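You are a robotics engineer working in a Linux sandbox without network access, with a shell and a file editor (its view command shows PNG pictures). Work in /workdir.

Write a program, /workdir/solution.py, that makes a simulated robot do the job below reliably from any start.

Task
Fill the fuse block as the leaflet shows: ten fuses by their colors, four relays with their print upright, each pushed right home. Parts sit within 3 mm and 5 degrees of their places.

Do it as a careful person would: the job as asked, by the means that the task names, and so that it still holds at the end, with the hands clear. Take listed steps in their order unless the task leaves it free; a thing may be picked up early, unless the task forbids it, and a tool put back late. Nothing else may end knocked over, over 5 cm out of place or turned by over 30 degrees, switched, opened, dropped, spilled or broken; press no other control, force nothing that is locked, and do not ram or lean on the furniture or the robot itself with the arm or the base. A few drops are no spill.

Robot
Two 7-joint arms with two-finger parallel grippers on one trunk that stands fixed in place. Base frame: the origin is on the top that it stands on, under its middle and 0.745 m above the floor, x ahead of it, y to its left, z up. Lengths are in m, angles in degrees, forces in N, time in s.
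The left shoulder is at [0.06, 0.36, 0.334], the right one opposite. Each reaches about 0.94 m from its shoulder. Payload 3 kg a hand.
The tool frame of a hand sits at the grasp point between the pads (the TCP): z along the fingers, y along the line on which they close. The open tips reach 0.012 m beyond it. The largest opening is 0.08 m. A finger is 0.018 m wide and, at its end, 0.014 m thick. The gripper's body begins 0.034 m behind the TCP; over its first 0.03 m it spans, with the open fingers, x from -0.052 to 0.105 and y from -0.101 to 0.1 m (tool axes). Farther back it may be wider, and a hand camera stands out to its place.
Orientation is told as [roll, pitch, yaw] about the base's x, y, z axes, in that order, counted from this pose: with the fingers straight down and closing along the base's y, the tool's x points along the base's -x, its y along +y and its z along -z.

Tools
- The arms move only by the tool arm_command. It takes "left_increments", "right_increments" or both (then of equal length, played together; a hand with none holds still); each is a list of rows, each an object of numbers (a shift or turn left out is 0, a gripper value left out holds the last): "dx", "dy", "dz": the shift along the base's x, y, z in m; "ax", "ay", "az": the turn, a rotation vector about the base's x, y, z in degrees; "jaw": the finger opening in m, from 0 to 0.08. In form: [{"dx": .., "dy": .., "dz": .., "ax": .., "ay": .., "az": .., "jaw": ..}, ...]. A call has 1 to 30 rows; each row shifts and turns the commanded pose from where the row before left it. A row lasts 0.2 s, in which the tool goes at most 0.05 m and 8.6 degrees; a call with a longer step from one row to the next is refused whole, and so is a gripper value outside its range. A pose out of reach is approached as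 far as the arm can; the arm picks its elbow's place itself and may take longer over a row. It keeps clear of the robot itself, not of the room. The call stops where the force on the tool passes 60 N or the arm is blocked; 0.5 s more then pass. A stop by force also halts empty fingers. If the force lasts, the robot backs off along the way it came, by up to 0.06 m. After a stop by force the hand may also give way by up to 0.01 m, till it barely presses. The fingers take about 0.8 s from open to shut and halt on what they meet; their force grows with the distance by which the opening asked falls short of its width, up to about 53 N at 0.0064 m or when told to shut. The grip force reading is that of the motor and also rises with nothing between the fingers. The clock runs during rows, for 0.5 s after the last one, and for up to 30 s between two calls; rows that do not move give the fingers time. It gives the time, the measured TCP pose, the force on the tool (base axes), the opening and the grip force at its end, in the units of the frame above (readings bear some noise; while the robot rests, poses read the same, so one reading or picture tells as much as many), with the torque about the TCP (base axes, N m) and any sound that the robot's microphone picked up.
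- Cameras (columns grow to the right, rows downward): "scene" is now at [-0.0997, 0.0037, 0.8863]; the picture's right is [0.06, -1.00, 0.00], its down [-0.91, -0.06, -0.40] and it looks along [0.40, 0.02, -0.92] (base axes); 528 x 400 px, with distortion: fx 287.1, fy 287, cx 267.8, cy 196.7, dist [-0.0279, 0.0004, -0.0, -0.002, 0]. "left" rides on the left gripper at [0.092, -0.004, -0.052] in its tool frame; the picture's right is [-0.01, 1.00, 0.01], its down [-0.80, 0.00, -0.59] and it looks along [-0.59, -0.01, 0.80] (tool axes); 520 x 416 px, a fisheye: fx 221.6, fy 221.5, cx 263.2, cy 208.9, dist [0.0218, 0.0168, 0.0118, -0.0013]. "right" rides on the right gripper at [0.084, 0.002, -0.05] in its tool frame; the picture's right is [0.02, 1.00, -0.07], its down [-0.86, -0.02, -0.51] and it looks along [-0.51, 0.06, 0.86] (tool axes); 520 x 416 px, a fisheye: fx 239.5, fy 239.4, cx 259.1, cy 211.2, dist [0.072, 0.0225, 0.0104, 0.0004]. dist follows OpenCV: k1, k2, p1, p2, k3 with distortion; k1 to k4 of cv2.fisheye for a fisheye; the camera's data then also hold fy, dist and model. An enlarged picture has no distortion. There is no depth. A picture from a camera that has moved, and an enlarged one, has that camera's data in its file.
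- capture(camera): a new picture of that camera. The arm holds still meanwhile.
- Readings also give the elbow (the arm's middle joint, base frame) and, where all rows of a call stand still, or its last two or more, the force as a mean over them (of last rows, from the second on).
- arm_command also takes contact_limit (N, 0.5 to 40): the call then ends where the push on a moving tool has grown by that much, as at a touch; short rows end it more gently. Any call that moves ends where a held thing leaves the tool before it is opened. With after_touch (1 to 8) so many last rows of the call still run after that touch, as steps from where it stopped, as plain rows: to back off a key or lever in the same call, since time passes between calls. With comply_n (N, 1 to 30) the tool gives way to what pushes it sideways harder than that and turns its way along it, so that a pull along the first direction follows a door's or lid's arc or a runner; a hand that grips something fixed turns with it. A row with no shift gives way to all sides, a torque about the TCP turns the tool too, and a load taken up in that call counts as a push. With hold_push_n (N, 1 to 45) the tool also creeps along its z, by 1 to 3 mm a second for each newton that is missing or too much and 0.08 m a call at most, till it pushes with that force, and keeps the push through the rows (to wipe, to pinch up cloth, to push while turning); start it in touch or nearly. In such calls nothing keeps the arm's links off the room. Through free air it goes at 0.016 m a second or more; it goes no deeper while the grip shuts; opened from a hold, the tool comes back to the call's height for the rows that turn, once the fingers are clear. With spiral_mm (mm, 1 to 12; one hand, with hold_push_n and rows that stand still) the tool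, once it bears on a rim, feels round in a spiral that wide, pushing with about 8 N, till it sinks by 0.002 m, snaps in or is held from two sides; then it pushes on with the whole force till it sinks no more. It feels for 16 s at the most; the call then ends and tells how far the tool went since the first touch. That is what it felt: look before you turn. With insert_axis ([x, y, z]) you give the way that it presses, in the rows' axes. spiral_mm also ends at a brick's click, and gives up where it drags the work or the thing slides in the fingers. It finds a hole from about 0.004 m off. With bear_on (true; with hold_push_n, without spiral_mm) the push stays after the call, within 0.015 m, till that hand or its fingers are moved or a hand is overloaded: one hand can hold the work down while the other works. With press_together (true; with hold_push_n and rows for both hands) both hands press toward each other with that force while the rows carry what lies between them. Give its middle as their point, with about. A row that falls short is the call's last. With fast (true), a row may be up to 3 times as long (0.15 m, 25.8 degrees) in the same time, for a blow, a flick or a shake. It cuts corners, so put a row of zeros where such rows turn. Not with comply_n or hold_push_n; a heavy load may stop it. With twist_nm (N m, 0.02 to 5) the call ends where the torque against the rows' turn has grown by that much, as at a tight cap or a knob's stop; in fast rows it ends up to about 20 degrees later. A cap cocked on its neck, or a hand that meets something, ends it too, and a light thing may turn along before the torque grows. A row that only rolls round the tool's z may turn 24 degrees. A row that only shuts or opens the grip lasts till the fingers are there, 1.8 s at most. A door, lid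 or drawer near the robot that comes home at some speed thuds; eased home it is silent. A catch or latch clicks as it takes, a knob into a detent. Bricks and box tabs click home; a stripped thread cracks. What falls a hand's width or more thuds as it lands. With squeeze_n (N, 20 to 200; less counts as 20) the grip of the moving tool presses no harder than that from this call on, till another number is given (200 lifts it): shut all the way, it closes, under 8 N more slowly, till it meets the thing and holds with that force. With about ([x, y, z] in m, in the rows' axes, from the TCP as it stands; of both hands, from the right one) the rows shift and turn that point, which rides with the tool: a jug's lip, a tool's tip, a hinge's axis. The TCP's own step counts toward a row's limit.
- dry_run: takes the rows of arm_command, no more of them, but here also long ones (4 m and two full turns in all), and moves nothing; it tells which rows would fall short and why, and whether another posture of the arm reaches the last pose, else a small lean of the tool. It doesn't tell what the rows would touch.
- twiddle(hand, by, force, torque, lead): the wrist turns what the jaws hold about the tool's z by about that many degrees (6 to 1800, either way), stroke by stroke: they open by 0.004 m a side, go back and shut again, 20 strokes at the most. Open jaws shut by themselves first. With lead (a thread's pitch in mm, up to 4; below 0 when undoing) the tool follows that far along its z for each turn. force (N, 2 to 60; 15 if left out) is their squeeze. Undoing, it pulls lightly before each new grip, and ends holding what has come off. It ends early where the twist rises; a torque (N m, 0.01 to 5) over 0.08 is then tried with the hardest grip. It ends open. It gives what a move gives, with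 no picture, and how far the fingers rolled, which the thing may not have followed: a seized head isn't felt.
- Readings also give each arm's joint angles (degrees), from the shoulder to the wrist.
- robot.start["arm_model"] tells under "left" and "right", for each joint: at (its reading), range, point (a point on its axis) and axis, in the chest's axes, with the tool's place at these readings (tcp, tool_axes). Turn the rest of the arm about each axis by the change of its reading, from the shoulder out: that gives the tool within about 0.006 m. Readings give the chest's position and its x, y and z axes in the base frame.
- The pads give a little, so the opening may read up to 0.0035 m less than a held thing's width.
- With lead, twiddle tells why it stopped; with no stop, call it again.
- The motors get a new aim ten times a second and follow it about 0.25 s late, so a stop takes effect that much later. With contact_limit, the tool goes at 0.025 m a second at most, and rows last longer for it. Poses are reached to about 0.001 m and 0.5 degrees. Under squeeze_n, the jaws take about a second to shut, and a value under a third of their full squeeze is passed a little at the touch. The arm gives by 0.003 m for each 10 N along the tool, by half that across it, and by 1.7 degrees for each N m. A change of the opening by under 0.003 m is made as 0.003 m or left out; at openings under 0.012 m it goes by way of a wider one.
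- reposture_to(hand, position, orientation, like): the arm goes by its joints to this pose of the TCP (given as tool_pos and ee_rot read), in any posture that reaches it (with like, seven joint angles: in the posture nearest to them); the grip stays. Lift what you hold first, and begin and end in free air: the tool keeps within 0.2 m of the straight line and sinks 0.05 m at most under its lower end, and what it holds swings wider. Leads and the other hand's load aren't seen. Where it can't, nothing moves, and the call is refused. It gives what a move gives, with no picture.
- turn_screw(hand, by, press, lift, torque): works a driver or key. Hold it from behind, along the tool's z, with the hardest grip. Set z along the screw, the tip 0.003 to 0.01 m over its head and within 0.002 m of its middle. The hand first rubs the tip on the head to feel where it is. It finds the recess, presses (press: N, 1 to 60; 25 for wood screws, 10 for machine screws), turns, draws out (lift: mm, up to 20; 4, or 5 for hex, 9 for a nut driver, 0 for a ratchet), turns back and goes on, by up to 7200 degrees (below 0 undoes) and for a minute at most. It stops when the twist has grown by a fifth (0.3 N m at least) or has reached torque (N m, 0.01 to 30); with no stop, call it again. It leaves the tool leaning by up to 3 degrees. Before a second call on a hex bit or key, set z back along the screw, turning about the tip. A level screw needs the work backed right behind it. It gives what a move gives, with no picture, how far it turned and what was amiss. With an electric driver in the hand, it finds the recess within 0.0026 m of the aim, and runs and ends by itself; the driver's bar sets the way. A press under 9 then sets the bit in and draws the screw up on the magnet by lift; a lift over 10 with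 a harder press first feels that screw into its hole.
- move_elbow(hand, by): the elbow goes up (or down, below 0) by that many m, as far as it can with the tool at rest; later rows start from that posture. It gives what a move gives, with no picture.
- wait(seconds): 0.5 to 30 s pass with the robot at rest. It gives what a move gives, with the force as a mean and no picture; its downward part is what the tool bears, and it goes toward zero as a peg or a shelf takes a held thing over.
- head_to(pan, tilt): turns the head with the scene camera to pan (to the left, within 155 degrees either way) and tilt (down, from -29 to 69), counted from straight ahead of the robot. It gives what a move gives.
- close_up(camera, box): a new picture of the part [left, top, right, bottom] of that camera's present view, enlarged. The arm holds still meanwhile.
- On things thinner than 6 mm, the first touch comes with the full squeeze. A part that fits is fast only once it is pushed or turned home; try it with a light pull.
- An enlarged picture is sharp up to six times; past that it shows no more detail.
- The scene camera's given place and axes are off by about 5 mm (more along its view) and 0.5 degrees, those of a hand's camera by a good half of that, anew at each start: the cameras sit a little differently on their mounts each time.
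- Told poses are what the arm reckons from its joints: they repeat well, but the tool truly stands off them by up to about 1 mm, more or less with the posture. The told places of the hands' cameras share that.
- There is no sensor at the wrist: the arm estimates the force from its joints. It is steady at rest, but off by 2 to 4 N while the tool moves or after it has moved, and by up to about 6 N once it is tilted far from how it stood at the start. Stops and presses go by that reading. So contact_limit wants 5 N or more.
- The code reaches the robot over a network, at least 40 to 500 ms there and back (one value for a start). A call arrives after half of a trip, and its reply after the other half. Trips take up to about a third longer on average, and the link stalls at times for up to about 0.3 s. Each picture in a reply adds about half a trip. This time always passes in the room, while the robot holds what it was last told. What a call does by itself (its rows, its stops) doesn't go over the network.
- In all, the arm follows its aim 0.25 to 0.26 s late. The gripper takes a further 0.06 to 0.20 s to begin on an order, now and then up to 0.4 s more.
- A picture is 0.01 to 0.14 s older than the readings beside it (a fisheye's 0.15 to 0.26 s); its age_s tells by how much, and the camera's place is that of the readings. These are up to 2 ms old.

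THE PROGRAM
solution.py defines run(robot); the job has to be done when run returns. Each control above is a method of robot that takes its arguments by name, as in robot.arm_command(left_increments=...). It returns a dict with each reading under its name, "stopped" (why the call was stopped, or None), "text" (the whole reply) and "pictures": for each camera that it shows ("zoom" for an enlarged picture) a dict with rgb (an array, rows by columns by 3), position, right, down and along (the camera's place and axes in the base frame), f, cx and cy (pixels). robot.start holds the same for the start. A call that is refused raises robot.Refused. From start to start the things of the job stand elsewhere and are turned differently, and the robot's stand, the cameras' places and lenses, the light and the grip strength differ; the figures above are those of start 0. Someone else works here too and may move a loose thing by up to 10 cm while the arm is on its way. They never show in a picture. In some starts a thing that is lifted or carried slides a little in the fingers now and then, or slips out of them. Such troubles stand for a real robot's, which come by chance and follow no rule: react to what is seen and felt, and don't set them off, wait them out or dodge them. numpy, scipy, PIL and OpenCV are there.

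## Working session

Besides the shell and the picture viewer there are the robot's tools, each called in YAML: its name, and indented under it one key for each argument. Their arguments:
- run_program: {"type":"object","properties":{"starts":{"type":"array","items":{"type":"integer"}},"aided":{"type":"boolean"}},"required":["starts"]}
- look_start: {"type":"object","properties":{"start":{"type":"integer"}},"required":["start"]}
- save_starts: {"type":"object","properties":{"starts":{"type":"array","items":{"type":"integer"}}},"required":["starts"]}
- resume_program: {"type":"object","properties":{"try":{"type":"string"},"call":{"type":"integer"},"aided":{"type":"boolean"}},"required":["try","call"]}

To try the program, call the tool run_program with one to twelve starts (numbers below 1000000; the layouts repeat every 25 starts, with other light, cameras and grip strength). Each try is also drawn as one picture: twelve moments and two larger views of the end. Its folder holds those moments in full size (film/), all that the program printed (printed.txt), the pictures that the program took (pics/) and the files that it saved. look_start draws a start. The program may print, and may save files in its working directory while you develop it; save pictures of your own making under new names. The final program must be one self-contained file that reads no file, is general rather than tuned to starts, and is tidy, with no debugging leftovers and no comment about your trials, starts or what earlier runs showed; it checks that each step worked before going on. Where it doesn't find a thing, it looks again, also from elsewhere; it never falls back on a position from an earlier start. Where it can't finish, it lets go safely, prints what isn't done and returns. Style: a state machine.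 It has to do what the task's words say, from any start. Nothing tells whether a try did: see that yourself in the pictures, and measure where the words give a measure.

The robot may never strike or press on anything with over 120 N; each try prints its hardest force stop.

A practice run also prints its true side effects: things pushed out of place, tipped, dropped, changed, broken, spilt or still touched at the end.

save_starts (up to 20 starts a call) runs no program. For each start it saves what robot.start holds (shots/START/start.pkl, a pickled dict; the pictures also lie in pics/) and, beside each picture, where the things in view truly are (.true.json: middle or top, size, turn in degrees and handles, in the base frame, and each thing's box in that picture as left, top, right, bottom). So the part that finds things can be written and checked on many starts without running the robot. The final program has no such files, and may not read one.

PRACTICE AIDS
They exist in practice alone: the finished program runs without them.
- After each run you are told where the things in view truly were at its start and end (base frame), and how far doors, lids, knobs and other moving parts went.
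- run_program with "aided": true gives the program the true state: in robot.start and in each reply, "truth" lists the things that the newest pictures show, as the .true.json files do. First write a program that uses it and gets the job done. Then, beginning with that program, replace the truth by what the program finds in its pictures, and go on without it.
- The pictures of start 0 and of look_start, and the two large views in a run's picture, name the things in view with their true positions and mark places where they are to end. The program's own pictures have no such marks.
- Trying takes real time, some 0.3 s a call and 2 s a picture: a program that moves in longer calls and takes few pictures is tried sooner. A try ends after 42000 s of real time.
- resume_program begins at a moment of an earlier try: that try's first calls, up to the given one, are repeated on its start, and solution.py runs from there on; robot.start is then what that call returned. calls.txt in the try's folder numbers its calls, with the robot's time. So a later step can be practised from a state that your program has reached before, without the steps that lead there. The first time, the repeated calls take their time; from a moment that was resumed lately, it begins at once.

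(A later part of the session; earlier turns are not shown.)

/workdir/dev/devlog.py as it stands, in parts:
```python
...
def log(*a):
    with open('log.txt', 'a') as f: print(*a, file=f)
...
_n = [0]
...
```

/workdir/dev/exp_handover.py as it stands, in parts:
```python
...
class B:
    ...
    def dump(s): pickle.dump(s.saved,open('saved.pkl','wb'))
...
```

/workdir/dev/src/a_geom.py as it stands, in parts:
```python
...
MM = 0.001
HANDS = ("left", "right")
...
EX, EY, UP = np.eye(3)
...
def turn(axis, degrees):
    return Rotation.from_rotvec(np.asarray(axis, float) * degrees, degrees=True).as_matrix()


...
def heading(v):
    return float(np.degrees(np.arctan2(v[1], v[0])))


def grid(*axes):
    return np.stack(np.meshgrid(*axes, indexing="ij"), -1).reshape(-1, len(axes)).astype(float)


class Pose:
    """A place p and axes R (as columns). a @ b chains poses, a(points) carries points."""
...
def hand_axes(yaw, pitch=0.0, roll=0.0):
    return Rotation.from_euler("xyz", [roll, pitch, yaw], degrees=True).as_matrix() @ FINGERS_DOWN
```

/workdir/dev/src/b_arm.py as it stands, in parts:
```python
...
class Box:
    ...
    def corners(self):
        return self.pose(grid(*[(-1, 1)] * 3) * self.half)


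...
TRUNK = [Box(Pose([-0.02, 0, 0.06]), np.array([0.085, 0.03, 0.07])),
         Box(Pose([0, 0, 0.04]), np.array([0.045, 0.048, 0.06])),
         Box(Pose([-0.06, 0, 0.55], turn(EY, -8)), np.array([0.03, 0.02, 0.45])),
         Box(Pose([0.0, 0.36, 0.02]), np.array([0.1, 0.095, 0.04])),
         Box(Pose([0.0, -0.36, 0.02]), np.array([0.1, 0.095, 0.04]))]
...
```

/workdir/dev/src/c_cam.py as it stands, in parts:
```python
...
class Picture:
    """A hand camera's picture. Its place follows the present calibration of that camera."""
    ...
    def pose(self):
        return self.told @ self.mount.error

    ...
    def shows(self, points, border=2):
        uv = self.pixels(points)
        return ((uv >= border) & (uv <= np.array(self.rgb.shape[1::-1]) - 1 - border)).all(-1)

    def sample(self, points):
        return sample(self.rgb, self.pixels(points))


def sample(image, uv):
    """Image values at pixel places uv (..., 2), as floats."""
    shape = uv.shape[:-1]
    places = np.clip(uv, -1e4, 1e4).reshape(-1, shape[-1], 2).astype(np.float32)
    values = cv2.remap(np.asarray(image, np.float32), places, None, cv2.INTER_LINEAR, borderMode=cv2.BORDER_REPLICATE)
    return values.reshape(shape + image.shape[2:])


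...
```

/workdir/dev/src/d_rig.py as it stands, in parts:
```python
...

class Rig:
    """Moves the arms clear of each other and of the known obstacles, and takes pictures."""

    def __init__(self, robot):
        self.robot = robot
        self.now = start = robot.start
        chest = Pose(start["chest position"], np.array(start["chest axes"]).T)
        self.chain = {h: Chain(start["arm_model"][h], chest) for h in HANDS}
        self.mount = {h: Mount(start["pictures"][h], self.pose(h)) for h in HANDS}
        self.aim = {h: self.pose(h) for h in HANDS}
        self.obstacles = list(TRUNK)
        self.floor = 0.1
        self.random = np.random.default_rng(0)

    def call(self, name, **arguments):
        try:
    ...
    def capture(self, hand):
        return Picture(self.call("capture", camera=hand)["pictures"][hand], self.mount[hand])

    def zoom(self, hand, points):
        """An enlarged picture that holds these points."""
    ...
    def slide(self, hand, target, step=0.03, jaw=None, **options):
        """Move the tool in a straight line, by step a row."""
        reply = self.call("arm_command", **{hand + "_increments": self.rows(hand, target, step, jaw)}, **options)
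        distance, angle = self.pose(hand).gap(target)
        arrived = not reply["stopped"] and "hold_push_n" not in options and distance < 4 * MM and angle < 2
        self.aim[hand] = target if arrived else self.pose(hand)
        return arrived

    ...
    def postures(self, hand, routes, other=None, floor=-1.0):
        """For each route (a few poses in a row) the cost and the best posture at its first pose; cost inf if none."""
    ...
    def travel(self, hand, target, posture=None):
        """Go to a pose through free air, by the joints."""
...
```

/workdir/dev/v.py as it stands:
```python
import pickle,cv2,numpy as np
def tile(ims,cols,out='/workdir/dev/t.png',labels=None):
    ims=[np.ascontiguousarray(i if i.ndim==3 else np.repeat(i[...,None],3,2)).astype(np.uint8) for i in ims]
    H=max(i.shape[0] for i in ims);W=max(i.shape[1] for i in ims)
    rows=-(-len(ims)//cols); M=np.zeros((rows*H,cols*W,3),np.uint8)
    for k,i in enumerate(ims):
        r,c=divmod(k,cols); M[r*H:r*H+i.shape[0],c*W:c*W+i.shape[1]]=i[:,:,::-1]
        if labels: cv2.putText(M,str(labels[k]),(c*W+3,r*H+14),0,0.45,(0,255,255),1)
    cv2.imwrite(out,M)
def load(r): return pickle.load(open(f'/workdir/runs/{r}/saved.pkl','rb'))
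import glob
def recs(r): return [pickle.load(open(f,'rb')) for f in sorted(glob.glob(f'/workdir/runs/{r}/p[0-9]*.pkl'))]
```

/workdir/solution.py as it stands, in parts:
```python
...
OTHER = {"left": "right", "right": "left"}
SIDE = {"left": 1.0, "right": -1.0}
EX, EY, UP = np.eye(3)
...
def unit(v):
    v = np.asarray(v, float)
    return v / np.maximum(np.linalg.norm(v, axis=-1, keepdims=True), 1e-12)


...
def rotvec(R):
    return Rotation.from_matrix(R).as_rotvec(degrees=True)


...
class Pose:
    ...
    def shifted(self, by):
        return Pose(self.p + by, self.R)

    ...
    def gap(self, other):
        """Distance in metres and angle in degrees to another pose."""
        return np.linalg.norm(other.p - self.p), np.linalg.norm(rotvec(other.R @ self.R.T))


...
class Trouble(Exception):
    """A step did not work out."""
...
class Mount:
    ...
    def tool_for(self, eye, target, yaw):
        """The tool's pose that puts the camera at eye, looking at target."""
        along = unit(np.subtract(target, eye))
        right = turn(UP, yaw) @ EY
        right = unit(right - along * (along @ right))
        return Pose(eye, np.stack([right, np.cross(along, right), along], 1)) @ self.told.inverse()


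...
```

View /workdir/dev/t.png

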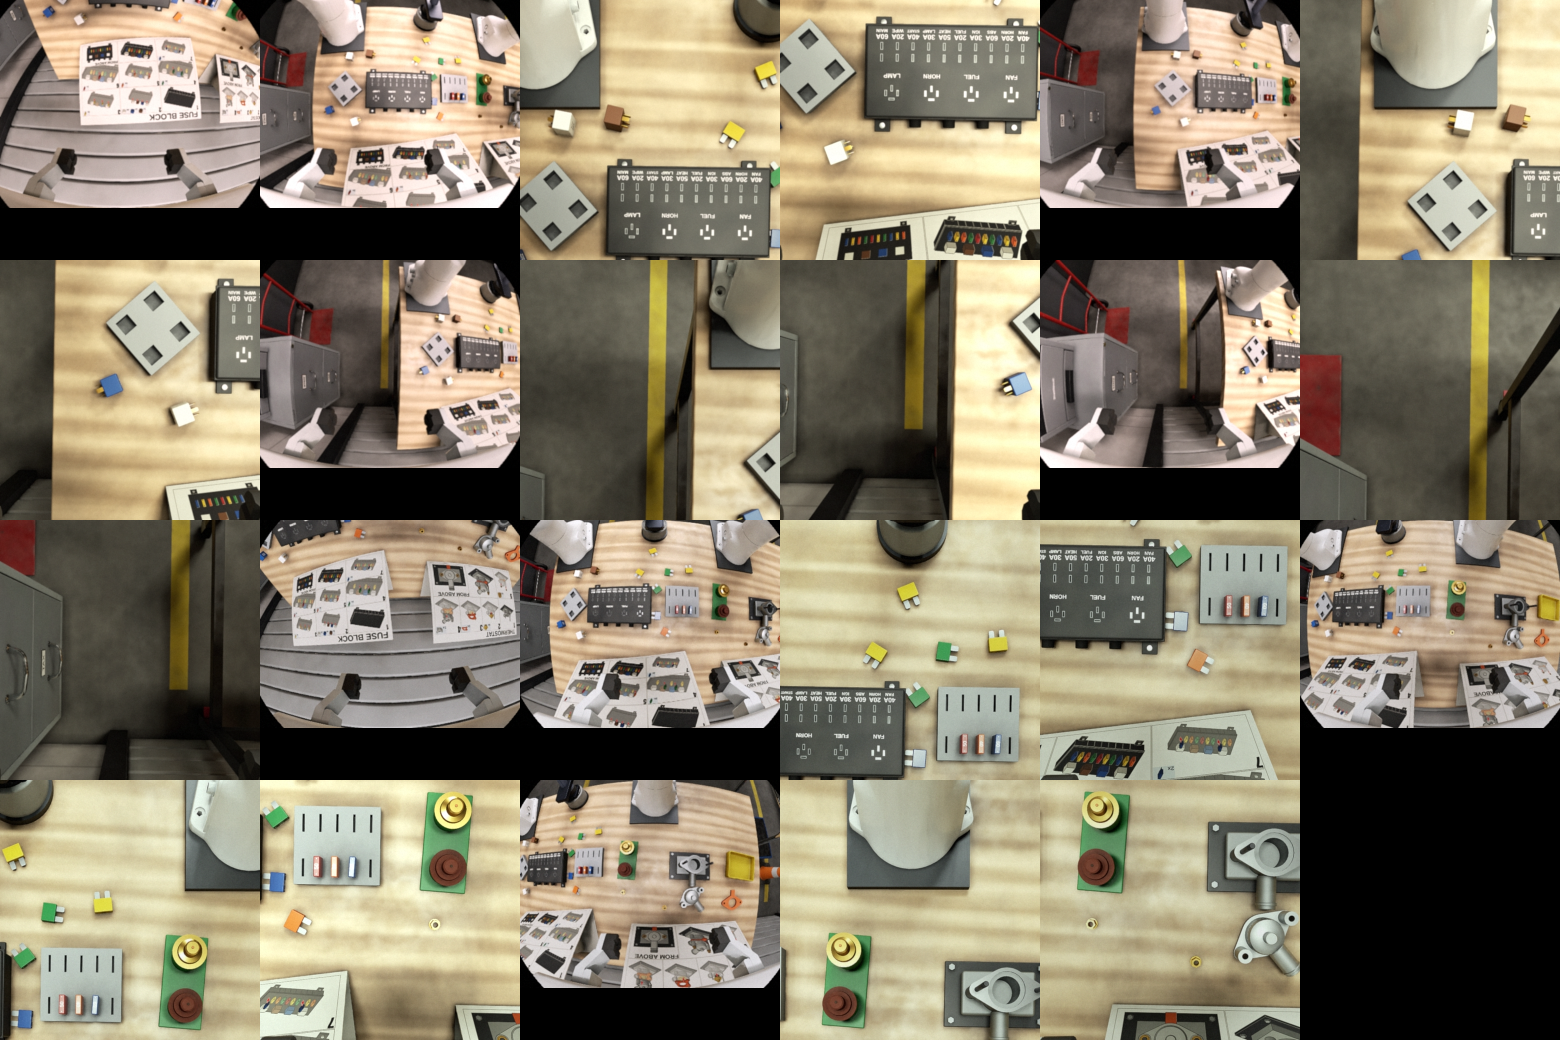

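```bash
cd /workdir/dev
cat > src/e_block.py <<'E'


# ---------------------------------------------------------------- the block and the leaflet

# The block's frame: origin on its top amid the fuse row, x to the right along that row, y toward the relays.
BLOCK_HEIGHT = 0.040
BLOCK_MIDDLE, BLOCK_HALF = np.array([0, 0.026, -0.02]), np.array([0.121, 0.066, 0.02])
FUSE_SEATS = np.array([[(i - 4.5) * 0.022, 0, 0] for i in range(10)])
RELAY_SEATS = np.array([[(i - 1.5) * 0.056, 0.0579, 0] for i in range(4)])
# The outlines printed round the slots: x, y, width, length.
SLOTS = np.array([[x, y + dy * MM, 3.3 * MM, 10.2 * MM] for x, y, _ in FUSE_SEATS for dy in (-8.2, 8.2)]
                 + [[x + dx * MM, y + dy * MM, w * MM, h * MM] for x, y, _ in RELAY_SEATS for dx, dy, w, h in
                    ((-8.4, 0, 3.1, 8.3), (8.4, 0, 3.1, 8.3), (0, 8.6, 8.3, 3.1), (0, -6.4, 3.1, 8.3))])
SLOT_MIDDLES = np.c_[SLOTS[:, :2], np.zeros(len(SLOTS))]
SHEET_SIZE, SHEET_LEAN = np.array([0.42, 0.306]), 60.0


@dataclass
class Block:
    pose: Pose
    scale: float = 1.0

    @property
    def table(self):
        return self.pose.p[2] - BLOCK_HEIGHT * self.scale

    @property
    def box(self):
        return Box(Pose(self.at(BLOCK_MIDDLE), self.pose.R), BLOCK_HALF * self.scale)

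    def at(self, points):
        return self.pose(np.asarray(points) * self.scale)


def plane(pose, xs, ys):
    """Points of a plane as an image: xs along its rows, ys down its columns."""
    return pose.p + np.asarray(xs)[None, :, None] * pose.R[:, 0] + np.asarray(ys)[:, None, None] * pose.R[:, 1]


def span(half, step):
    count = int(round(half / step))
    return np.arange(-count, count + 1) * step


def blur(image, sigma):
    return cv2.GaussianBlur(np.asarray(image, np.float32), (0, 0), sigma)


def best_match(image, template):
    """How well a template fits at best, and there its shift (column, row) from the middle of the image."""
    scores = cv2.matchTemplate(np.asarray(image, np.float32), np.asarray(template, np.float32), cv2.TM_CCOEFF_NORMED)
    _, score, _, (col, row) = cv2.minMaxLoc(scores[1:-1, 1:-1])
    near = scores[row:row + 3, col:col + 3]
    fine = [np.clip((a - c) / min(2 * (a - 2 * b + c), -1e-9), -1, 1) for a, b, c in (near[1], near[:, 1])]
    return score, np.array([col, row]) + 1 + fine - (np.array(scores.shape[::-1]) - 1) / 2


def outlines(xs, ys, slots, width):
    off = [np.maximum(abs(xs[None] - x) - w / 2, abs(ys[:, None] - y) - h / 2) for x, y, w, h in slots]
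    return np.exp(-(np.min(off, 0) / width) ** 2)


def spot_block(picture):
    """A rough place of the block in a wide picture: a dark slab with rows of light print. Also how well it fits."""
    step = 3 * MM
    xs, ys = span(0.135, step), span(0.08, step) + BLOCK_MIDDLE[1]
    inside = (abs(xs[None]) < BLOCK_HALF[0]) & (abs(ys[:, None] - BLOCK_MIDDLE[1]) < BLOCK_HALF[1])
    ratings = (abs(xs[None]) < 0.108) & (abs(ys[:, None] + 0.025) < 0.007)
    template = blur(1.0 - inside + 0.6 * ratings + 0.5 * outlines(xs, ys, SLOTS, 2 * MM), 1)
    found = []
    for yaw in range(-135, -44, 3):
        frame = Pose([0.33, picture.pose.p[1], 0.035], turn(UP, yaw))
        image = np.log(picture.sample(plane(frame, span(0.5, step), span(0.3, step))).max(-1) + 20)
        score, shift = best_match(image, template)
        found.append((score, Block(Pose(frame([*(shift * step - BLOCK_MIDDLE[:2]), 0]), frame.R))))
    return max(found, key=lambda item: item[0])


def match_slots(picture, block):
    """Find the slots' outlines near where block puts them. Returns the block as this picture has it, slots, pixels."""
    step = 0.8 * MM
    xs, ys = span(0.11, step), span(0.042, step) + 0.028
    template = outlines(xs, ys, SLOTS, 1.2 * MM)
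    found = []
    for yaw, scale in grid(span(3, 1), block.scale + span(0.09, 0.01)):
        guess = Block(block.pose @ Pose(R=turn(UP, yaw)), scale)
        points = guess.at(plane(Pose(), span(0.128, step), span(0.06, step) + 0.028))
        image = picture.sample(points).mean(-1)
        image = np.clip(np.log((blur(image, 0.8) + 10) / (cv2.erode(image, np.ones((9, 9))) + 10)), 0, 0.8)
        score, shift = best_match(image, template)
        found.append((score, Block(Pose(guess.at([*shift * step, 0]), guess.pose.R), scale)))
    block = max(found, key=lambda item: item[0])[1]
    step, slots, pixels = 0.2 * MM, [], []
    for index, (x, y, w, h) in enumerate(SLOTS):
        points = block.at(plane(Pose(), x + span(9.4 * MM, step), y + span(9.4 * MM, step)))
        if picture.shows(points).all():
            near = span(7 * MM, step)
            score, shift = best_match(picture.sample(points).mean(-1), outlines(near, near, [(0, 0, w, h)], 0.7 * MM))
            if score > 0.6 and abs(shift).max() < 10:
                slots.append(index)
                pixels.append(picture.pixels(block.at([x + shift[0] * step, y + shift[1] * step, 0])))
    return block, np.array(slots, int), np.array(pixels)


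def calibrate(sightings, block, mounts):
    """Fit the block and both cameras' errors to sightings (picture, slots, pixels). Returns the block and the misfit."""
    def apply(x):
        for mount, error in zip(mounts, x[5:].reshape(-1, 6)):
            mount.error = Pose(error[:3] * MM, turn(error[3:], 1))
        return Block(block.pose @ Pose(x[:3] * MM, turn(UP, x[3])), block.scale + x[4] / 100)

    def misfit(x):
        guess, out = apply(x), []
        for picture, slots, pixels in sightings:
            points = guess.at(SLOT_MIDDLES[slots])
            out.append(((picture.pixels(points) - pixels) / picture.f * 0.25 / MM).ravel())
        return np.concatenate(out + [(x[5:].reshape(-1, 6) / [3, 3, 4, 0.3, 0.3, 0.3]).ravel()])

    fit = least_squares(misfit, np.zeros(5 + 6 * len(mounts)), loss="soft_l1", f_scale=0.6)
    return apply(fit.x), np.median(abs(fit.fun)) * MM


@dataclass
class Sheet:
    """A leaflet. Its frame: origin amid the lower edge, x to the right, y up the sheet."""
    pose: Pose
    size: np.ndarray
    score: float

    @property
    def box(self):
        half = np.array([self.size[0] / 2 + 0.008, self.size[1] / 2 + 0.008, 0.06])
        return Box(self.pose @ Pose([0, self.size[1] / 2, 0.004 - half[2]]), half)

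    def part(self, left, top, right, bottom, step=None):
        """Points over a part of the sheet, given in shares of its width and height; without step, its corners."""
        x0, x1 = (np.array([left, right]) - 0.5) * self.size[0]
        y0, y1 = (1 - np.array([top, bottom])) * self.size[1]
        if step is None:
            return plane(self.pose, [x0, x1], [y0, y1]).reshape(-1, 3)
        return plane(self.pose, np.arange(x0, x1, step), np.arange(y0, y1, -step))


def spot_sheets(pictures, table):
    """The leaflets: light rectangles that stand on the table and lean back."""
    step, found = 4 * MM, []
    xs, ys = span(0.95, step), np.arange(-4, 92) * step
    grays = [np.log(blur(p.rgb.min(-1), 0.7) + 20) for p in pictures]
    for yaw, x in grid(np.arange(-116, -63, 2), np.arange(0.2, 0.9, 0.006)):
        frame = Pose([x, 0, table], turn(UP, yaw) @ turn(EX, SHEET_LEAN))
        foot = plane(frame, xs, [0])[0]
        cols = np.flatnonzero(abs(foot[:, 0] - 0.53) < 0.15)
        cols = cols[(cols > 64) & (cols < len(xs) - 65)]
        if not len(cols):
            continue
        first = cols[0] - 64
        points = plane(frame, xs[first:cols[-1] + 65:4], ys[::4])
        shape = (4 * points.shape[1] - 3, 4 * points.shape[0] - 3)
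        places = np.stack(np.meshgrid(np.arange(shape[0]) / 4, np.arange(shape[1]) / 4), -1)
        across = up = 0
        for picture, gray in zip(pictures, grays):
            weight = np.exp(-((foot[first:first + shape[0], 1] - picture.pose.p[1]) / 0.3) ** 2)
            weight /= sum(np.exp(-((foot[first:first + shape[0], 1] - p.pose.p[1]) / 0.3) ** 2) for p in pictures)
            image = sample(gray, sample(picture.pixels(points), places))
            across = across + weight * np.tanh((np.roll(image, -1, 1) - np.roll(image, 1, 1)) / 0.2)
            up = up + weight * np.tanh((np.roll(image, -1, 0) - np.roll(image, 1, 0)) / 0.2)
        across, up, at = np.cumsum(across, 0), np.cumsum(up, 1), cols - first
        for w in range(46, 60):
            h = 4 + int(round(2 * w * SHEET_SIZE[1] / SHEET_SIZE[0]))
            sides = np.array([(across[h, at - w] - across[4, at - w]) / (h - 4),
                              (across[4, at + w] - across[h, at + w]) / (h - 4),
                              (up[4, at + w] - up[4, at - w]) / (2 * w), (up[h, at - w] - up[h, at + w]) / (2 * w)])
            score = sides.mean(0)
            best = score.argmax()
            found.append(Sheet(Pose(foot[cols[best]], frame.R), SHEET_SIZE * 2 * w * step / SHEET_SIZE[0], score[best]))
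    sheets = []
    for sheet in sorted(found, key=lambda s: -s.score):
        if sheet.score > 0.33 and all(np.linalg.norm(sheet.pose.p - s.pose.p) > 0.38 for s in sheets):
            sheets.append(sheet)
    return sheets
E
cat > lib.py <<'E'
from v import *
import time,sys
for _f in sorted(glob.glob('/workdir/dev/src/*.py')): exec(compile(open(_f).read(),_f,'exec'))
np.set_printoptions(precision=4,suppress=True,linewidth=200)
class M0:
    def __init__(s): s.error=Pose()
def pics(run):
    R=recs(run); ms={h:M0() for h in HANDS}
    for h in HANDS: ms[h].error=Pose(*R[-1]['err'][h])
    out=[]
    for r,f in zip(R,sorted(glob.glob(f'/workdir/runs/{run}/p[0-9]*.pkl'))):
        p=Picture(r['pic'],ms[r['hand']]); p.rec=r; p.n=int(f[-8:-4]); out.append(p)
        h=r['hand']; ro,pi,ya=r['now'][h+'_ee_rot']; p.tool=Pose(r['now'][h+'_tool_pos'],hand_axes(ya,pi,ro)); p.opening=r['now'][h+'_opening']
    return out,ms
E
cat > g.py <<'E'
from lib import *
P,ms=pics('010_start3')
for i in (1,4,14,17):
    t=time.time(); s,b=spot_block(P[i]); print(s,b.pose.p,heading(b.pose.R[:,0]),time.time()-t)
t=time.time(); b2,sl,px=match_slots(P[3],b); print(b2.pose.p,b2.scale,len(sl),time.time()-t)
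t=time.time(); S=spot_sheets([P[0],P[13]],-0.005); print([(s.pose.p,heading(s.pose.R[:,0]),s.size,s.score) for s in S],time.time()-t)
print([t for t in P[13].rec['truth'] if t['name']=='leaflet'])
tile([p.sample(s.part(-.1,-.1,1.1,1.1,0.0015)) for s in S for p in (P[0],P[13])],4)
E
python3 g.py
```

```text
0.6700248122215271 [ 0.2988 -0.1284  0.035 ] -89.99999999999999 0.2610762119293213
0.6739764213562012 [ 0.2994 -0.1362  0.035 ] -89.99999999999999 0.24562835693359375
0.7229986786842346 [ 0.2994 -0.122   0.035 ] -92.99999999999999 0.2454531192779541
0.7303100824356079 [ 0.2985 -0.1141  0.035 ] -89.99999999999999 0.2395942211151123
[ 0.2956 -0.1251  0.035 ] 0.96 36 0.6697616577148438
[(array([ 0.5096, -0.0915, -0.005 ]), -84.0, array([0.424 , 0.3089]), np.float64(0.8255707237751003)), (array([ 0.542,  0.492, -0.005]), -89.99999999999999, array([0.424 , 0.3089]), np.float64(0.7761904868017547)), (array([ 0.668, -0.472, -0.005]), -89.99999999999999, array([0.384 , 0.2798]), np.float64(0.3765339669894364))] 4.93605637550354
[]
```

View /workdir/dev/t.png

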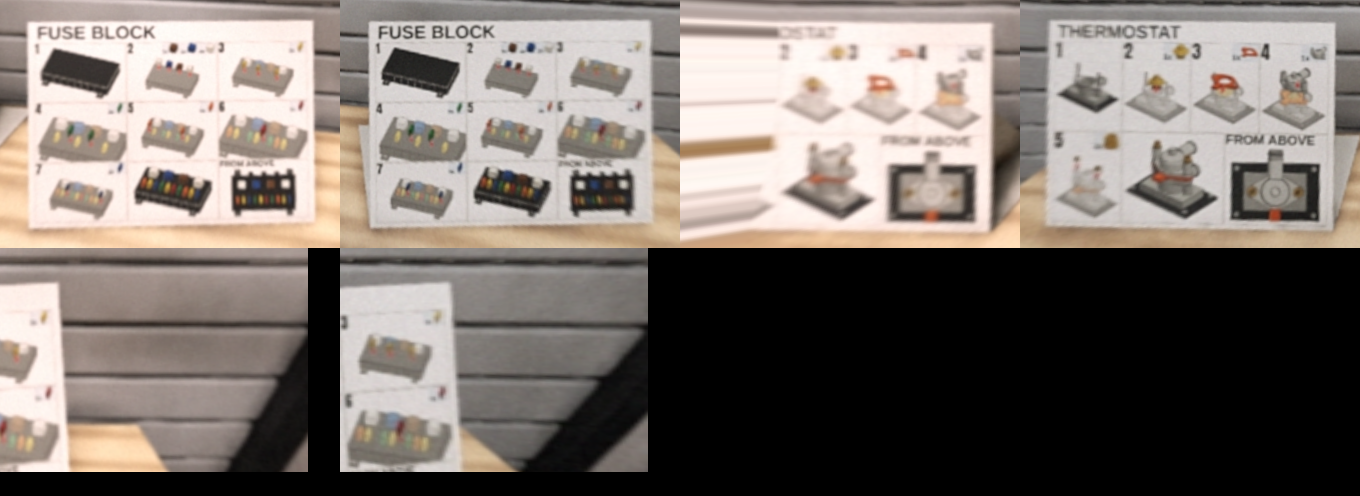

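```bash
cd /workdir/dev; python3 - <<'E'
s=open('src/e_block.py').read()
s=s.replace("sheet.score > 0.33","sheet.score > 0.5")
s=s.replace('''    for yaw in range(-135, -44, 3):
        frame = Pose([0.33, picture.pose.p[1], 0.035], turn(UP, yaw))
        image = np.log(picture.sample(plane(frame, span(0.5, step), span(0.3, step))).max(-1) + 20)
        score, shift = best_match(image, template)
        found.append((score, Block(Pose(frame([*(shift * step - BLOCK_MIDDLE[:2]), 0]), frame.R))))
''','''    for yaw, scale in grid(np.arange(-135, -44, 3), (0.93, 0.98, 1.03)):
        guess = Block(Pose([0.33, picture.pose.p[1], 0.035], turn(UP, yaw)), scale)
        image = np.log(picture.sample(guess.at(plane(Pose(), span(0.5, step), span(0.3, step)))).max(-1) + 20)
        score, shift = best_match(image, template)
        found.append((score, Block(Pose(guess.at([*(shift * step - BLOCK_MIDDLE[:2]), 0]), guess.pose.R), scale)))
''')
open('src/e_block.py','w').write(s)
E
cat >> src/d_rig.py <<'E'

    def park(self, hand):
        if self.pose(hand).gap(PARKED[hand])[0] > 0.01:
            self.travel(hand, PARKED[hand], self.parked[hand])

    def view(self, hand, eye, target, yaw):
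        """Bring a hand's camera to eye, or as near as the arm allows, and point it at target."""
        home = unit((self.chain[hand].point[0] - eye) * [1, 1, 0])
        options = grid((0, 1, 2, 3, 4, -1, -2), (0, 1, 2), (0, 1, -1))
        poses = [self.mount[hand].tool_for(eye + 0.06 * (back * home + rise * UP), target, yaw + 25 * twist)
                 for back, rise, twist in options]
        order = np.argsort(abs(options).sum(1), kind="stable")
        for batch in np.split(order, [1, 6, 18]):
            found = self.postures(hand, [[poses[i]] for i in batch], floor=self.floor - 0.03)
            best = int(np.argmin([cost + abs(options[i]).sum() for i, (cost, _) in zip(batch, found)]))
            if found[best][1] is not None:
                return self.travel(hand, poses[batch[best]], found[best][1])
        raise Trouble(f"the {hand} camera can't get a view")
E
python3 - <<'E'
s=open('/workdir/dev/src/d_rig.py').read()
s=s.replace('''class Rig:
''','''PARKED = {hand: Pose([0.3, 0.62 * SIDE[hand], 0.36], hand_axes(0)) for hand in HANDS}


class Rig:
''')
s=s.replace('''        self.random = np.random.default_rng(0)
''','''        self.random = np.random.default_rng(0)
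        self.parked = {h: self.postures(h, [[PARKED[h]]])[0][1] for h in HANDS}
''')
open('/workdir/dev/src/d_rig.py','w').write(s)
E
cat > x_survey.py <<'E'
def run(robot):
    rig=Rig(robot)
    pickle.dump(robot.start,open('start.pkl','wb'))
    for h in HANDS:
        p=rig.pose(h); rig.slide(h,p.shifted(UP*(0.38-p.p[2])))
    rig.obstacles.append(Box(Pose([0.85,0,0.14]),np.array([0.37,1.5,0.16])))
    rig.floor=0.2
    ahead=[]
    for h in HANDS:
        rig.park(OTHER[h])
        rig.travel(h,Pose([0.4,SIDE[h]*0.2,0.42],hand_axes(0,-25))); ahead.append(rig.capture(h))
    eye=np.array([0.38,-0.25,0.45]); rig.view('right',eye,eye-UP,0)
    sc,block=spot_block(rig.capture('right'))
    pic=rig.zoom('right',block.box.corners()); block,sl,px=match_slots(pic,block); log('BLOCK',sc,len(sl))
    sheets=spot_sheets(ahead,-0.005); log('SHEETS',[(s.pose.p,s.score) for s in sheets])
    rig.obstacles=TRUNK+[s.box for s in sheets]; rig.floor=0.1
    seen=[]; marks={'survey':[],'leaf':[],'cal':[]}
    for h in ('right','left'):
        c=block.at([0,0.028,0])
        for yaw,tilt in ((-50,25),(10,5),(80,25),(150,15)):
            yaw*=-SIDE[h]
            try: rig.view(h,c+turn(UP,yaw)@turn(EY,-tilt)@UP*0.23,c,yaw)
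            except Trouble as e: log('TROUBLE',e); continue
            pic=rig.zoom(h,block.at(SLOT_MIDDLES*1.15)); marks['cal'].append(_n[0]); _,sl,px=match_slots(pic,block); log('SLOTS',len(sl))
            if len(sl)>=12: seen.append((pic,sl,px))
        block,mis=calibrate(seen,block,list(rig.mount.values())); log('CAL',block.pose.p,block.scale,mis,[(m.error.p,rotvec(m.error.R)) for m in rig.mount.values()])
        for k,dy in enumerate((-0.27,-0.09,0.09,0.27,0.45)):
            y=block.pose.p[1]+dy
            if (y<-0.05)!=(h=='right'): continue
            x=(0.42,0.27)[k%2]
            rig.view(h,np.array([x,y,0.45]),np.array([max(x,0.36),y,0]),0)
            rig.capture(h); marks['survey'].append(_n[0])
            for x in (0.21,0.41): rig.zoom(h,np.array([x,y,0])+0.19*np.array([0.9*EX,-0.9*EX,EY,-EY])); marks['survey'].append(_n[0])
        s=min(sheets,key=lambda s:s.pose.p[1])
        if (s.pose.p[1]<0)==(h=='right'):
            c=s.part(0,0,1,1).mean(0); rig.view(h,c+0.36*unit(s.pose.R[:,2]+0.3*UP),c,heading(s.pose.R[:,0])+90)
            rig.zoom(h,s.part(0,0,1,1)); marks['leaf'].append(_n[0]); rig.zoom(h,s.part(.62,.66,1.03,1.03)); marks['leaf'].append(_n[0])
        rig.park(h)
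    pickle.dump(dict(marks=marks,block=(block.pose.p,block.pose.R,block.scale),sheets=[(s.pose.p,s.pose.R,s.size,s.score) for s in sheets]),open('world.pkl','wb'))
    rig.capture('left')
E
cat src/*.py devlog.py x_survey.py > ../solution.py
```

```text
(no output)
```

run_program:
  starts: [0,1,17]
  aided: true

```text
start 0: the program ran to its end; ended at 69 s after 55 calls; force stops 0; side effects: none; picture: runs/011_start0/film.png
truly, at the start (base frame, m): maxi fuse middle [0.182, 0.205, 0.0], turned 93.0 degrees; maxi fuse middle [0.22, 0.262, 0.0], turned 90.0 degrees; maxi fuse middle [0.142, 0.126, 0.0], turned -161.0 degrees; maxi fuse middle [0.299, 0.153, 0.018], turned 7.0 degrees; maxi fuse middle [0.205, 0.061, 0.0], turned -72.0 degrees; maxi fuse middle [0.283, 0.233, 0.0], turned -81.0 degrees; maxi fuse middle [0.319, 0.286, 0.0], turned 160.0 degrees; maxi fuse middle [0.236, 0.12, 0.018], turned -168.0 degrees; maxi fuse middle [0.347, 0.155, 0.0], turned 96.0 degrees; maxi fuse middle [0.351, 0.116, 0.0], turned 168.0 degrees; cube relay middle [0.274, -0.216, 0.009], turned 150.0 degrees; cube relay middle [0.27, -0.334, 0.021], turned 81.0 degrees; cube relay middle [0.463, -0.249, 0.009], turned -156.0 degrees; cube relay middle [0.385, -0.251, 0.009], turned 160.0 degrees; leaflet middle [0.535, 0.082, 0.132], turned -95.0 degrees; outlet nut middle [0.364, 0.338, 0.001], turned -105.0 degrees
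truly, at the end (base frame, m): maxi fuse middle [0.182, 0.205, 0.0], turned 93.0 degrees; maxi fuse middle [0.22, 0.262, 0.0], turned 90.0 degrees; maxi fuse middle [0.142, 0.126, 0.0], turned -161.0 degrees; maxi fuse middle [0.299, 0.153, 0.018], turned 7.0 degrees; maxi fuse middle [0.205, 0.061, 0.0], turned -72.0 degrees; maxi fuse middle [0.283, 0.233, 0.0], turned -81.0 degrees; maxi fuse middle [0.319, 0.286, 0.0], turned 160.0 degrees; maxi fuse middle [0.236, 0.12, 0.018], turned -168.0 degrees; maxi fuse middle [0.347, 0.155, 0.0], turned 96.0 degrees; maxi fuse middle [0.351, 0.116, 0.0], turned 168.0 degrees; cube relay middle [0.274, -0.216, 0.009], turned 150.0 degrees; cube relay middle [0.27, -0.334, 0.021], turned 81.0 degrees; cube relay middle [0.463, -0.249, 0.009], turned -156.0 degrees; cube relay middle [0.385, -0.251, 0.009], turned 160.0 degrees; water outlet middle [0.343, 0.592, 0.02], turned -60.0 degrees; leaflet middle [0.534, 0.584, 0.132], turned -83.0 degrees

start 1: the program ran to its end; ended at 61 s after 50 calls; force stops 4, the hardest at 149 N; side effects: none; picture: runs/011_start1/film.png
truly, at the start (base frame, m): maxi fuse middle [0.222, -0.238, -0.006], turned -30.0 degrees; maxi fuse middle [0.289, -0.11, -0.006], turned 177.0 degrees; maxi fuse middle [0.364, -0.291, 0.012], turned 173.0 degrees; maxi fuse middle [0.367, -0.267, 0.012], turned -7.0 degrees; maxi fuse middle [0.302, -0.283, 0.012], turned 173.0 degrees; maxi fuse middle [0.501, -0.221, -0.006], turned -169.0 degrees; maxi fuse middle [0.509, -0.123, -0.006], turned -142.0 degrees; maxi fuse middle [0.444, -0.18, -0.006], turned 124.0 degrees; maxi fuse middle [0.308, -0.236, 0.012], turned 172.0 degrees; maxi fuse middle [0.305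, -0.26, 0.012], turned -2.0 degrees; cube relay middle [0.225, -0.524, 0.004], turned 3.0 degrees; cube relay middle [0.22, -0.688, 0.004], turned -168.0 degrees; cube relay middle [0.305, -0.626, 0.004], turned -127.0 degrees; cube relay middle [0.398, -0.752, 0.004], turned -23.0 degrees; outlet nut middle [0.51, -0.035, -0.004], turned -59.0 degrees; leaflet middle [0.616, 0.189, 0.122], turned -84.0 degrees
truly, at the end (base frame, m): maxi fuse middle [0.222, -0.238, -0.006], turned -30.0 degrees; maxi fuse middle [0.289, -0.11, -0.006], turned 177.0 degrees; maxi fuse middle [0.364, -0.291, 0.012], turned 173.0 degrees; maxi fuse middle [0.367, -0.267, 0.012], turned -7.0 degrees; maxi fuse middle [0.302, -0.283, 0.012], turned 173.0 degrees; maxi fuse middle [0.501, -0.221, -0.006], turned -169.0 degrees; maxi fuse middle [0.509, -0.123, -0.006], turned -142.0 degrees; maxi fuse middle [0.444, -0.18, -0.006], turned 124.0 degrees; maxi fuse middle [0.308, -0.236, 0.012], turned 172.0 degrees; maxi fuse middle [0.305, -0.26, 0.012], turned -2.0 degrees; cube relay middle [0.225, -0.524, 0.004], turned 3.0 degrees; cube relay middle [0.22, -0.688, 0.004], turned -168.0 degrees; cube relay middle [0.305, -0.626, 0.004], turned -127.0 degrees; cube relay middle [0.398, -0.752, 0.004], turned -23.0 degrees; relay holder middle [0.402, -0.674, -0.001], turned -64.0 degrees; leaflet middle [0.615, -0.532, 0.122], turned -99.0 degrees

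start 17: the program ran to its end; ended at 77 s after 54 calls; force stops 0; side effects: none; picture: runs/011_start17/film.png
truly, at the start (base frame, m): maxi fuse middle [0.203, 0.163, 0.004], turned 62.0 degrees; maxi fuse middle [0.161, 0.001, 0.004], turned -14.0 degrees; maxi fuse middle [0.296, 0.091, 0.021], turned -175.0 degrees; maxi fuse middle [0.253, 0.039, 0.004], turned -87.0 degrees; maxi fuse middle [0.201, 0.077, 0.004], turned -149.0 degrees; maxi fuse middle [0.509, 0.153, 0.004], turned 113.0 degrees; maxi fuse middle [0.357, 0.12, 0.021], turned 10.0 degrees; maxi fuse middle [0.359, 0.096, 0.021], turned -175.0 degrees; maxi fuse middle [0.224, 0.015, 0.004], turned 9.0 degrees; maxi fuse middle [0.497, 0.035, 0.004], turned -167.0 degrees; cube relay middle [0.27, -0.276, 0.013], turned -17.0 degrees; cube relay middle [0.243, -0.392, 0.013], turned 35.0 degrees; cube relay middle [0.361, -0.29, 0.013], turned 144.0 degrees; cube relay middle [0.347, -0.414, 0.024], turned -135.0 degrees; leaflet middle [0.526, -0.237, 0.132], turned -88.0 degrees; relay holder middle [0.317, -0.389, 0.008], turned -89.0 degrees
truly, at the end (base frame, m): maxi fuse middle [0.203, 0.163, 0.004], turned 62.0 degrees; maxi fuse middle [0.296, 0.091, 0.021], turned -175.0 degrees; maxi fuse middle [0.253, 0.039, 0.004], turned -87.0 degrees; maxi fuse middle [0.201, 0.077, 0.004], turned -149.0 degrees; maxi fuse middle [0.509, 0.153, 0.004], turned 113.0 degrees; maxi fuse middle [0.357, 0.12, 0.021], turned 10.0 degrees; maxi fuse middle [0.359, 0.096, 0.021], turned -175.0 degrees; maxi fuse middle [0.224, 0.015, 0.004], turned 9.0 degrees; maxi fuse middle [0.497, 0.035, 0.004], turned -167.0 degrees; cube relay middle [0.27, -0.276, 0.013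], turned -17.0 degrees; cube relay middle [0.243, -0.392, 0.013], turned 35.0 degrees; cube relay middle [0.361, -0.29, 0.013], turned 144.0 degrees; cube relay middle [0.347, -0.414, 0.024], turned -135.0 degrees; scrap dish middle [0.345, 0.721, 0.016], turned -133.0 degrees; water outlet middle [0.453, 0.486, 0.023], turned -94.0 degrees; carrier gasket middle [0.467, 0.665, 0.003], turned -111.0 degrees
```

```bash
cd /workdir/runs; for r in 011*; do echo $r; grep -v "^   #" $r/log.txt | tr '\n' ' ' | sed 's/array//g; s/\(\.[0-9]\{4\}\)[0-9]*/\1/g'; echo; done
```

```text
011_start0
BLOCK 0.5442 14 SHEETS [(([ 0.4316,  0.0914, -0.005     ]), np.float64(0.9599)), (([ 0.4337,  0.5728, -0.005     ]), np.float64(0.7581))] SLOTS 18 SLOTS 18 SLOTS 16 SLOTS 16 CAL [ 0.2733  -0.0356  0.0576] 0.9037 0.0005 [(([-6.5399e-22,  2.1140e-22,  3.9658e-22]), ([ 9.3850e-19,  1.5496e-20, -3.2565e-20])), (([-0.0007,  0.0014,  0.0011 ]), ([-0.1739,  0.9596,  4.2114]))] SLOTS 15 SLOTS 16 SLOTS 15 SLOTS 16 CAL [ 0.2709 -0.0357  0.0585] 0.9743 0.0016 [(([-0.0029,  0.0046, -0.0171]), ([-0.2366,  0.2743,  0.5017])), (([-0.0040  ,  0.0003, -0.0154]), ([-0.4120,  1.7138,  2.0762]))] 
011_start1
BLOCK 0.7850 36 SHEETS [(([ 0.5243, -0.5081 , -0.005     ]), np.float64(0.9639)), (([ 0.5169,  0.1782, -0.005     ]), np.float64(0.8854)), (([ 0.4100,  0.6842, -0.005     ]), np.float64(0.5953))] SLOTS 36 SLOTS 36 SLOTS 34 SLOTS 34 CAL [ 0.3525 -0.4637  0.0281] 0.9437 0.0001 [(([-1.5777e-24, -2.8697e-23,  9.5422e-23]), ([-6.2390e-21, -1.0524e-20,  4.3251e-21])), (([-0.0031,  0.0012,  0.0004]), ([ 0.3806, -0.0926,  0.1062]))] TROUBLE the left arm stopped on its way: stopped (left hand): the force on the tool passed its limit at 149 N (the readings are from after the stop); the commanded pose is now the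 measured one TROUBLE the left arm stopped on its way: stopped (left hand): the force on the tool passed its limit at 73 N (the readings are from after the stop); the commanded pose is now the measured one TROUBLE the left arm stopped on its way: stopped (left hand): the force on the tool passed its limit at 60 N (the readings are from after the stop); the commanded pose is now the measured one TROUBLE the left arm stopped on its way: stopped (left hand): the force on the tool passed its limit at 60 N (the readings are from after the stop); the commanded pose is now the measured one CAL [ 0.3525 -0.4637  0.0281] 0.9437 0.0001 [(([-6.9793e-22,  1.0384e-22,  1.5633e-22]), ([-1.5475e-20, -2.2736e-21,  5.4050e-22])), (([-0.0031,  0.0012,  0.0004]), ([ 0.3806, -0.0926,  0.1062]))] 
011_start17
BLOCK 0.6348 35 SHEETS [(([ 0.554,  0.5  , -0.005]), np.float64(0.9574)), (([ 0.4332, -0.2473, -0.005     ]), np.float64(0.8348))] SLOTS 36 SLOTS 36 SLOTS 36 SLOTS 36 CAL [ 0.3048 -0.1201  0.0390] 0.9491 7.4869e-05 [(([-6.7537e-23,  6.0546e-24, -7.3549e-23]), ([-2.5578e-20,  4.6354e-22, -1.1431e-21])), (([-9.6716e-04,  4.1045e-05, -3.3352e-04]), ([-0.0970, -0.1695, -0.0254]))] SLOTS 36 SLOTS 36 SLOTS 36 SLOTS 33 CAL [ 0.3046 -0.1201  0.0376] 0.9561 0.0001 [(([ 0.0006, -0.0023,  0.0058]), ([-0.0965,  0.0022,  0.0414])), (([-0.0010 , -0.0002 , -0.0007]), ([-0.0651, -0.1472 , -0.0346]))] 
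```

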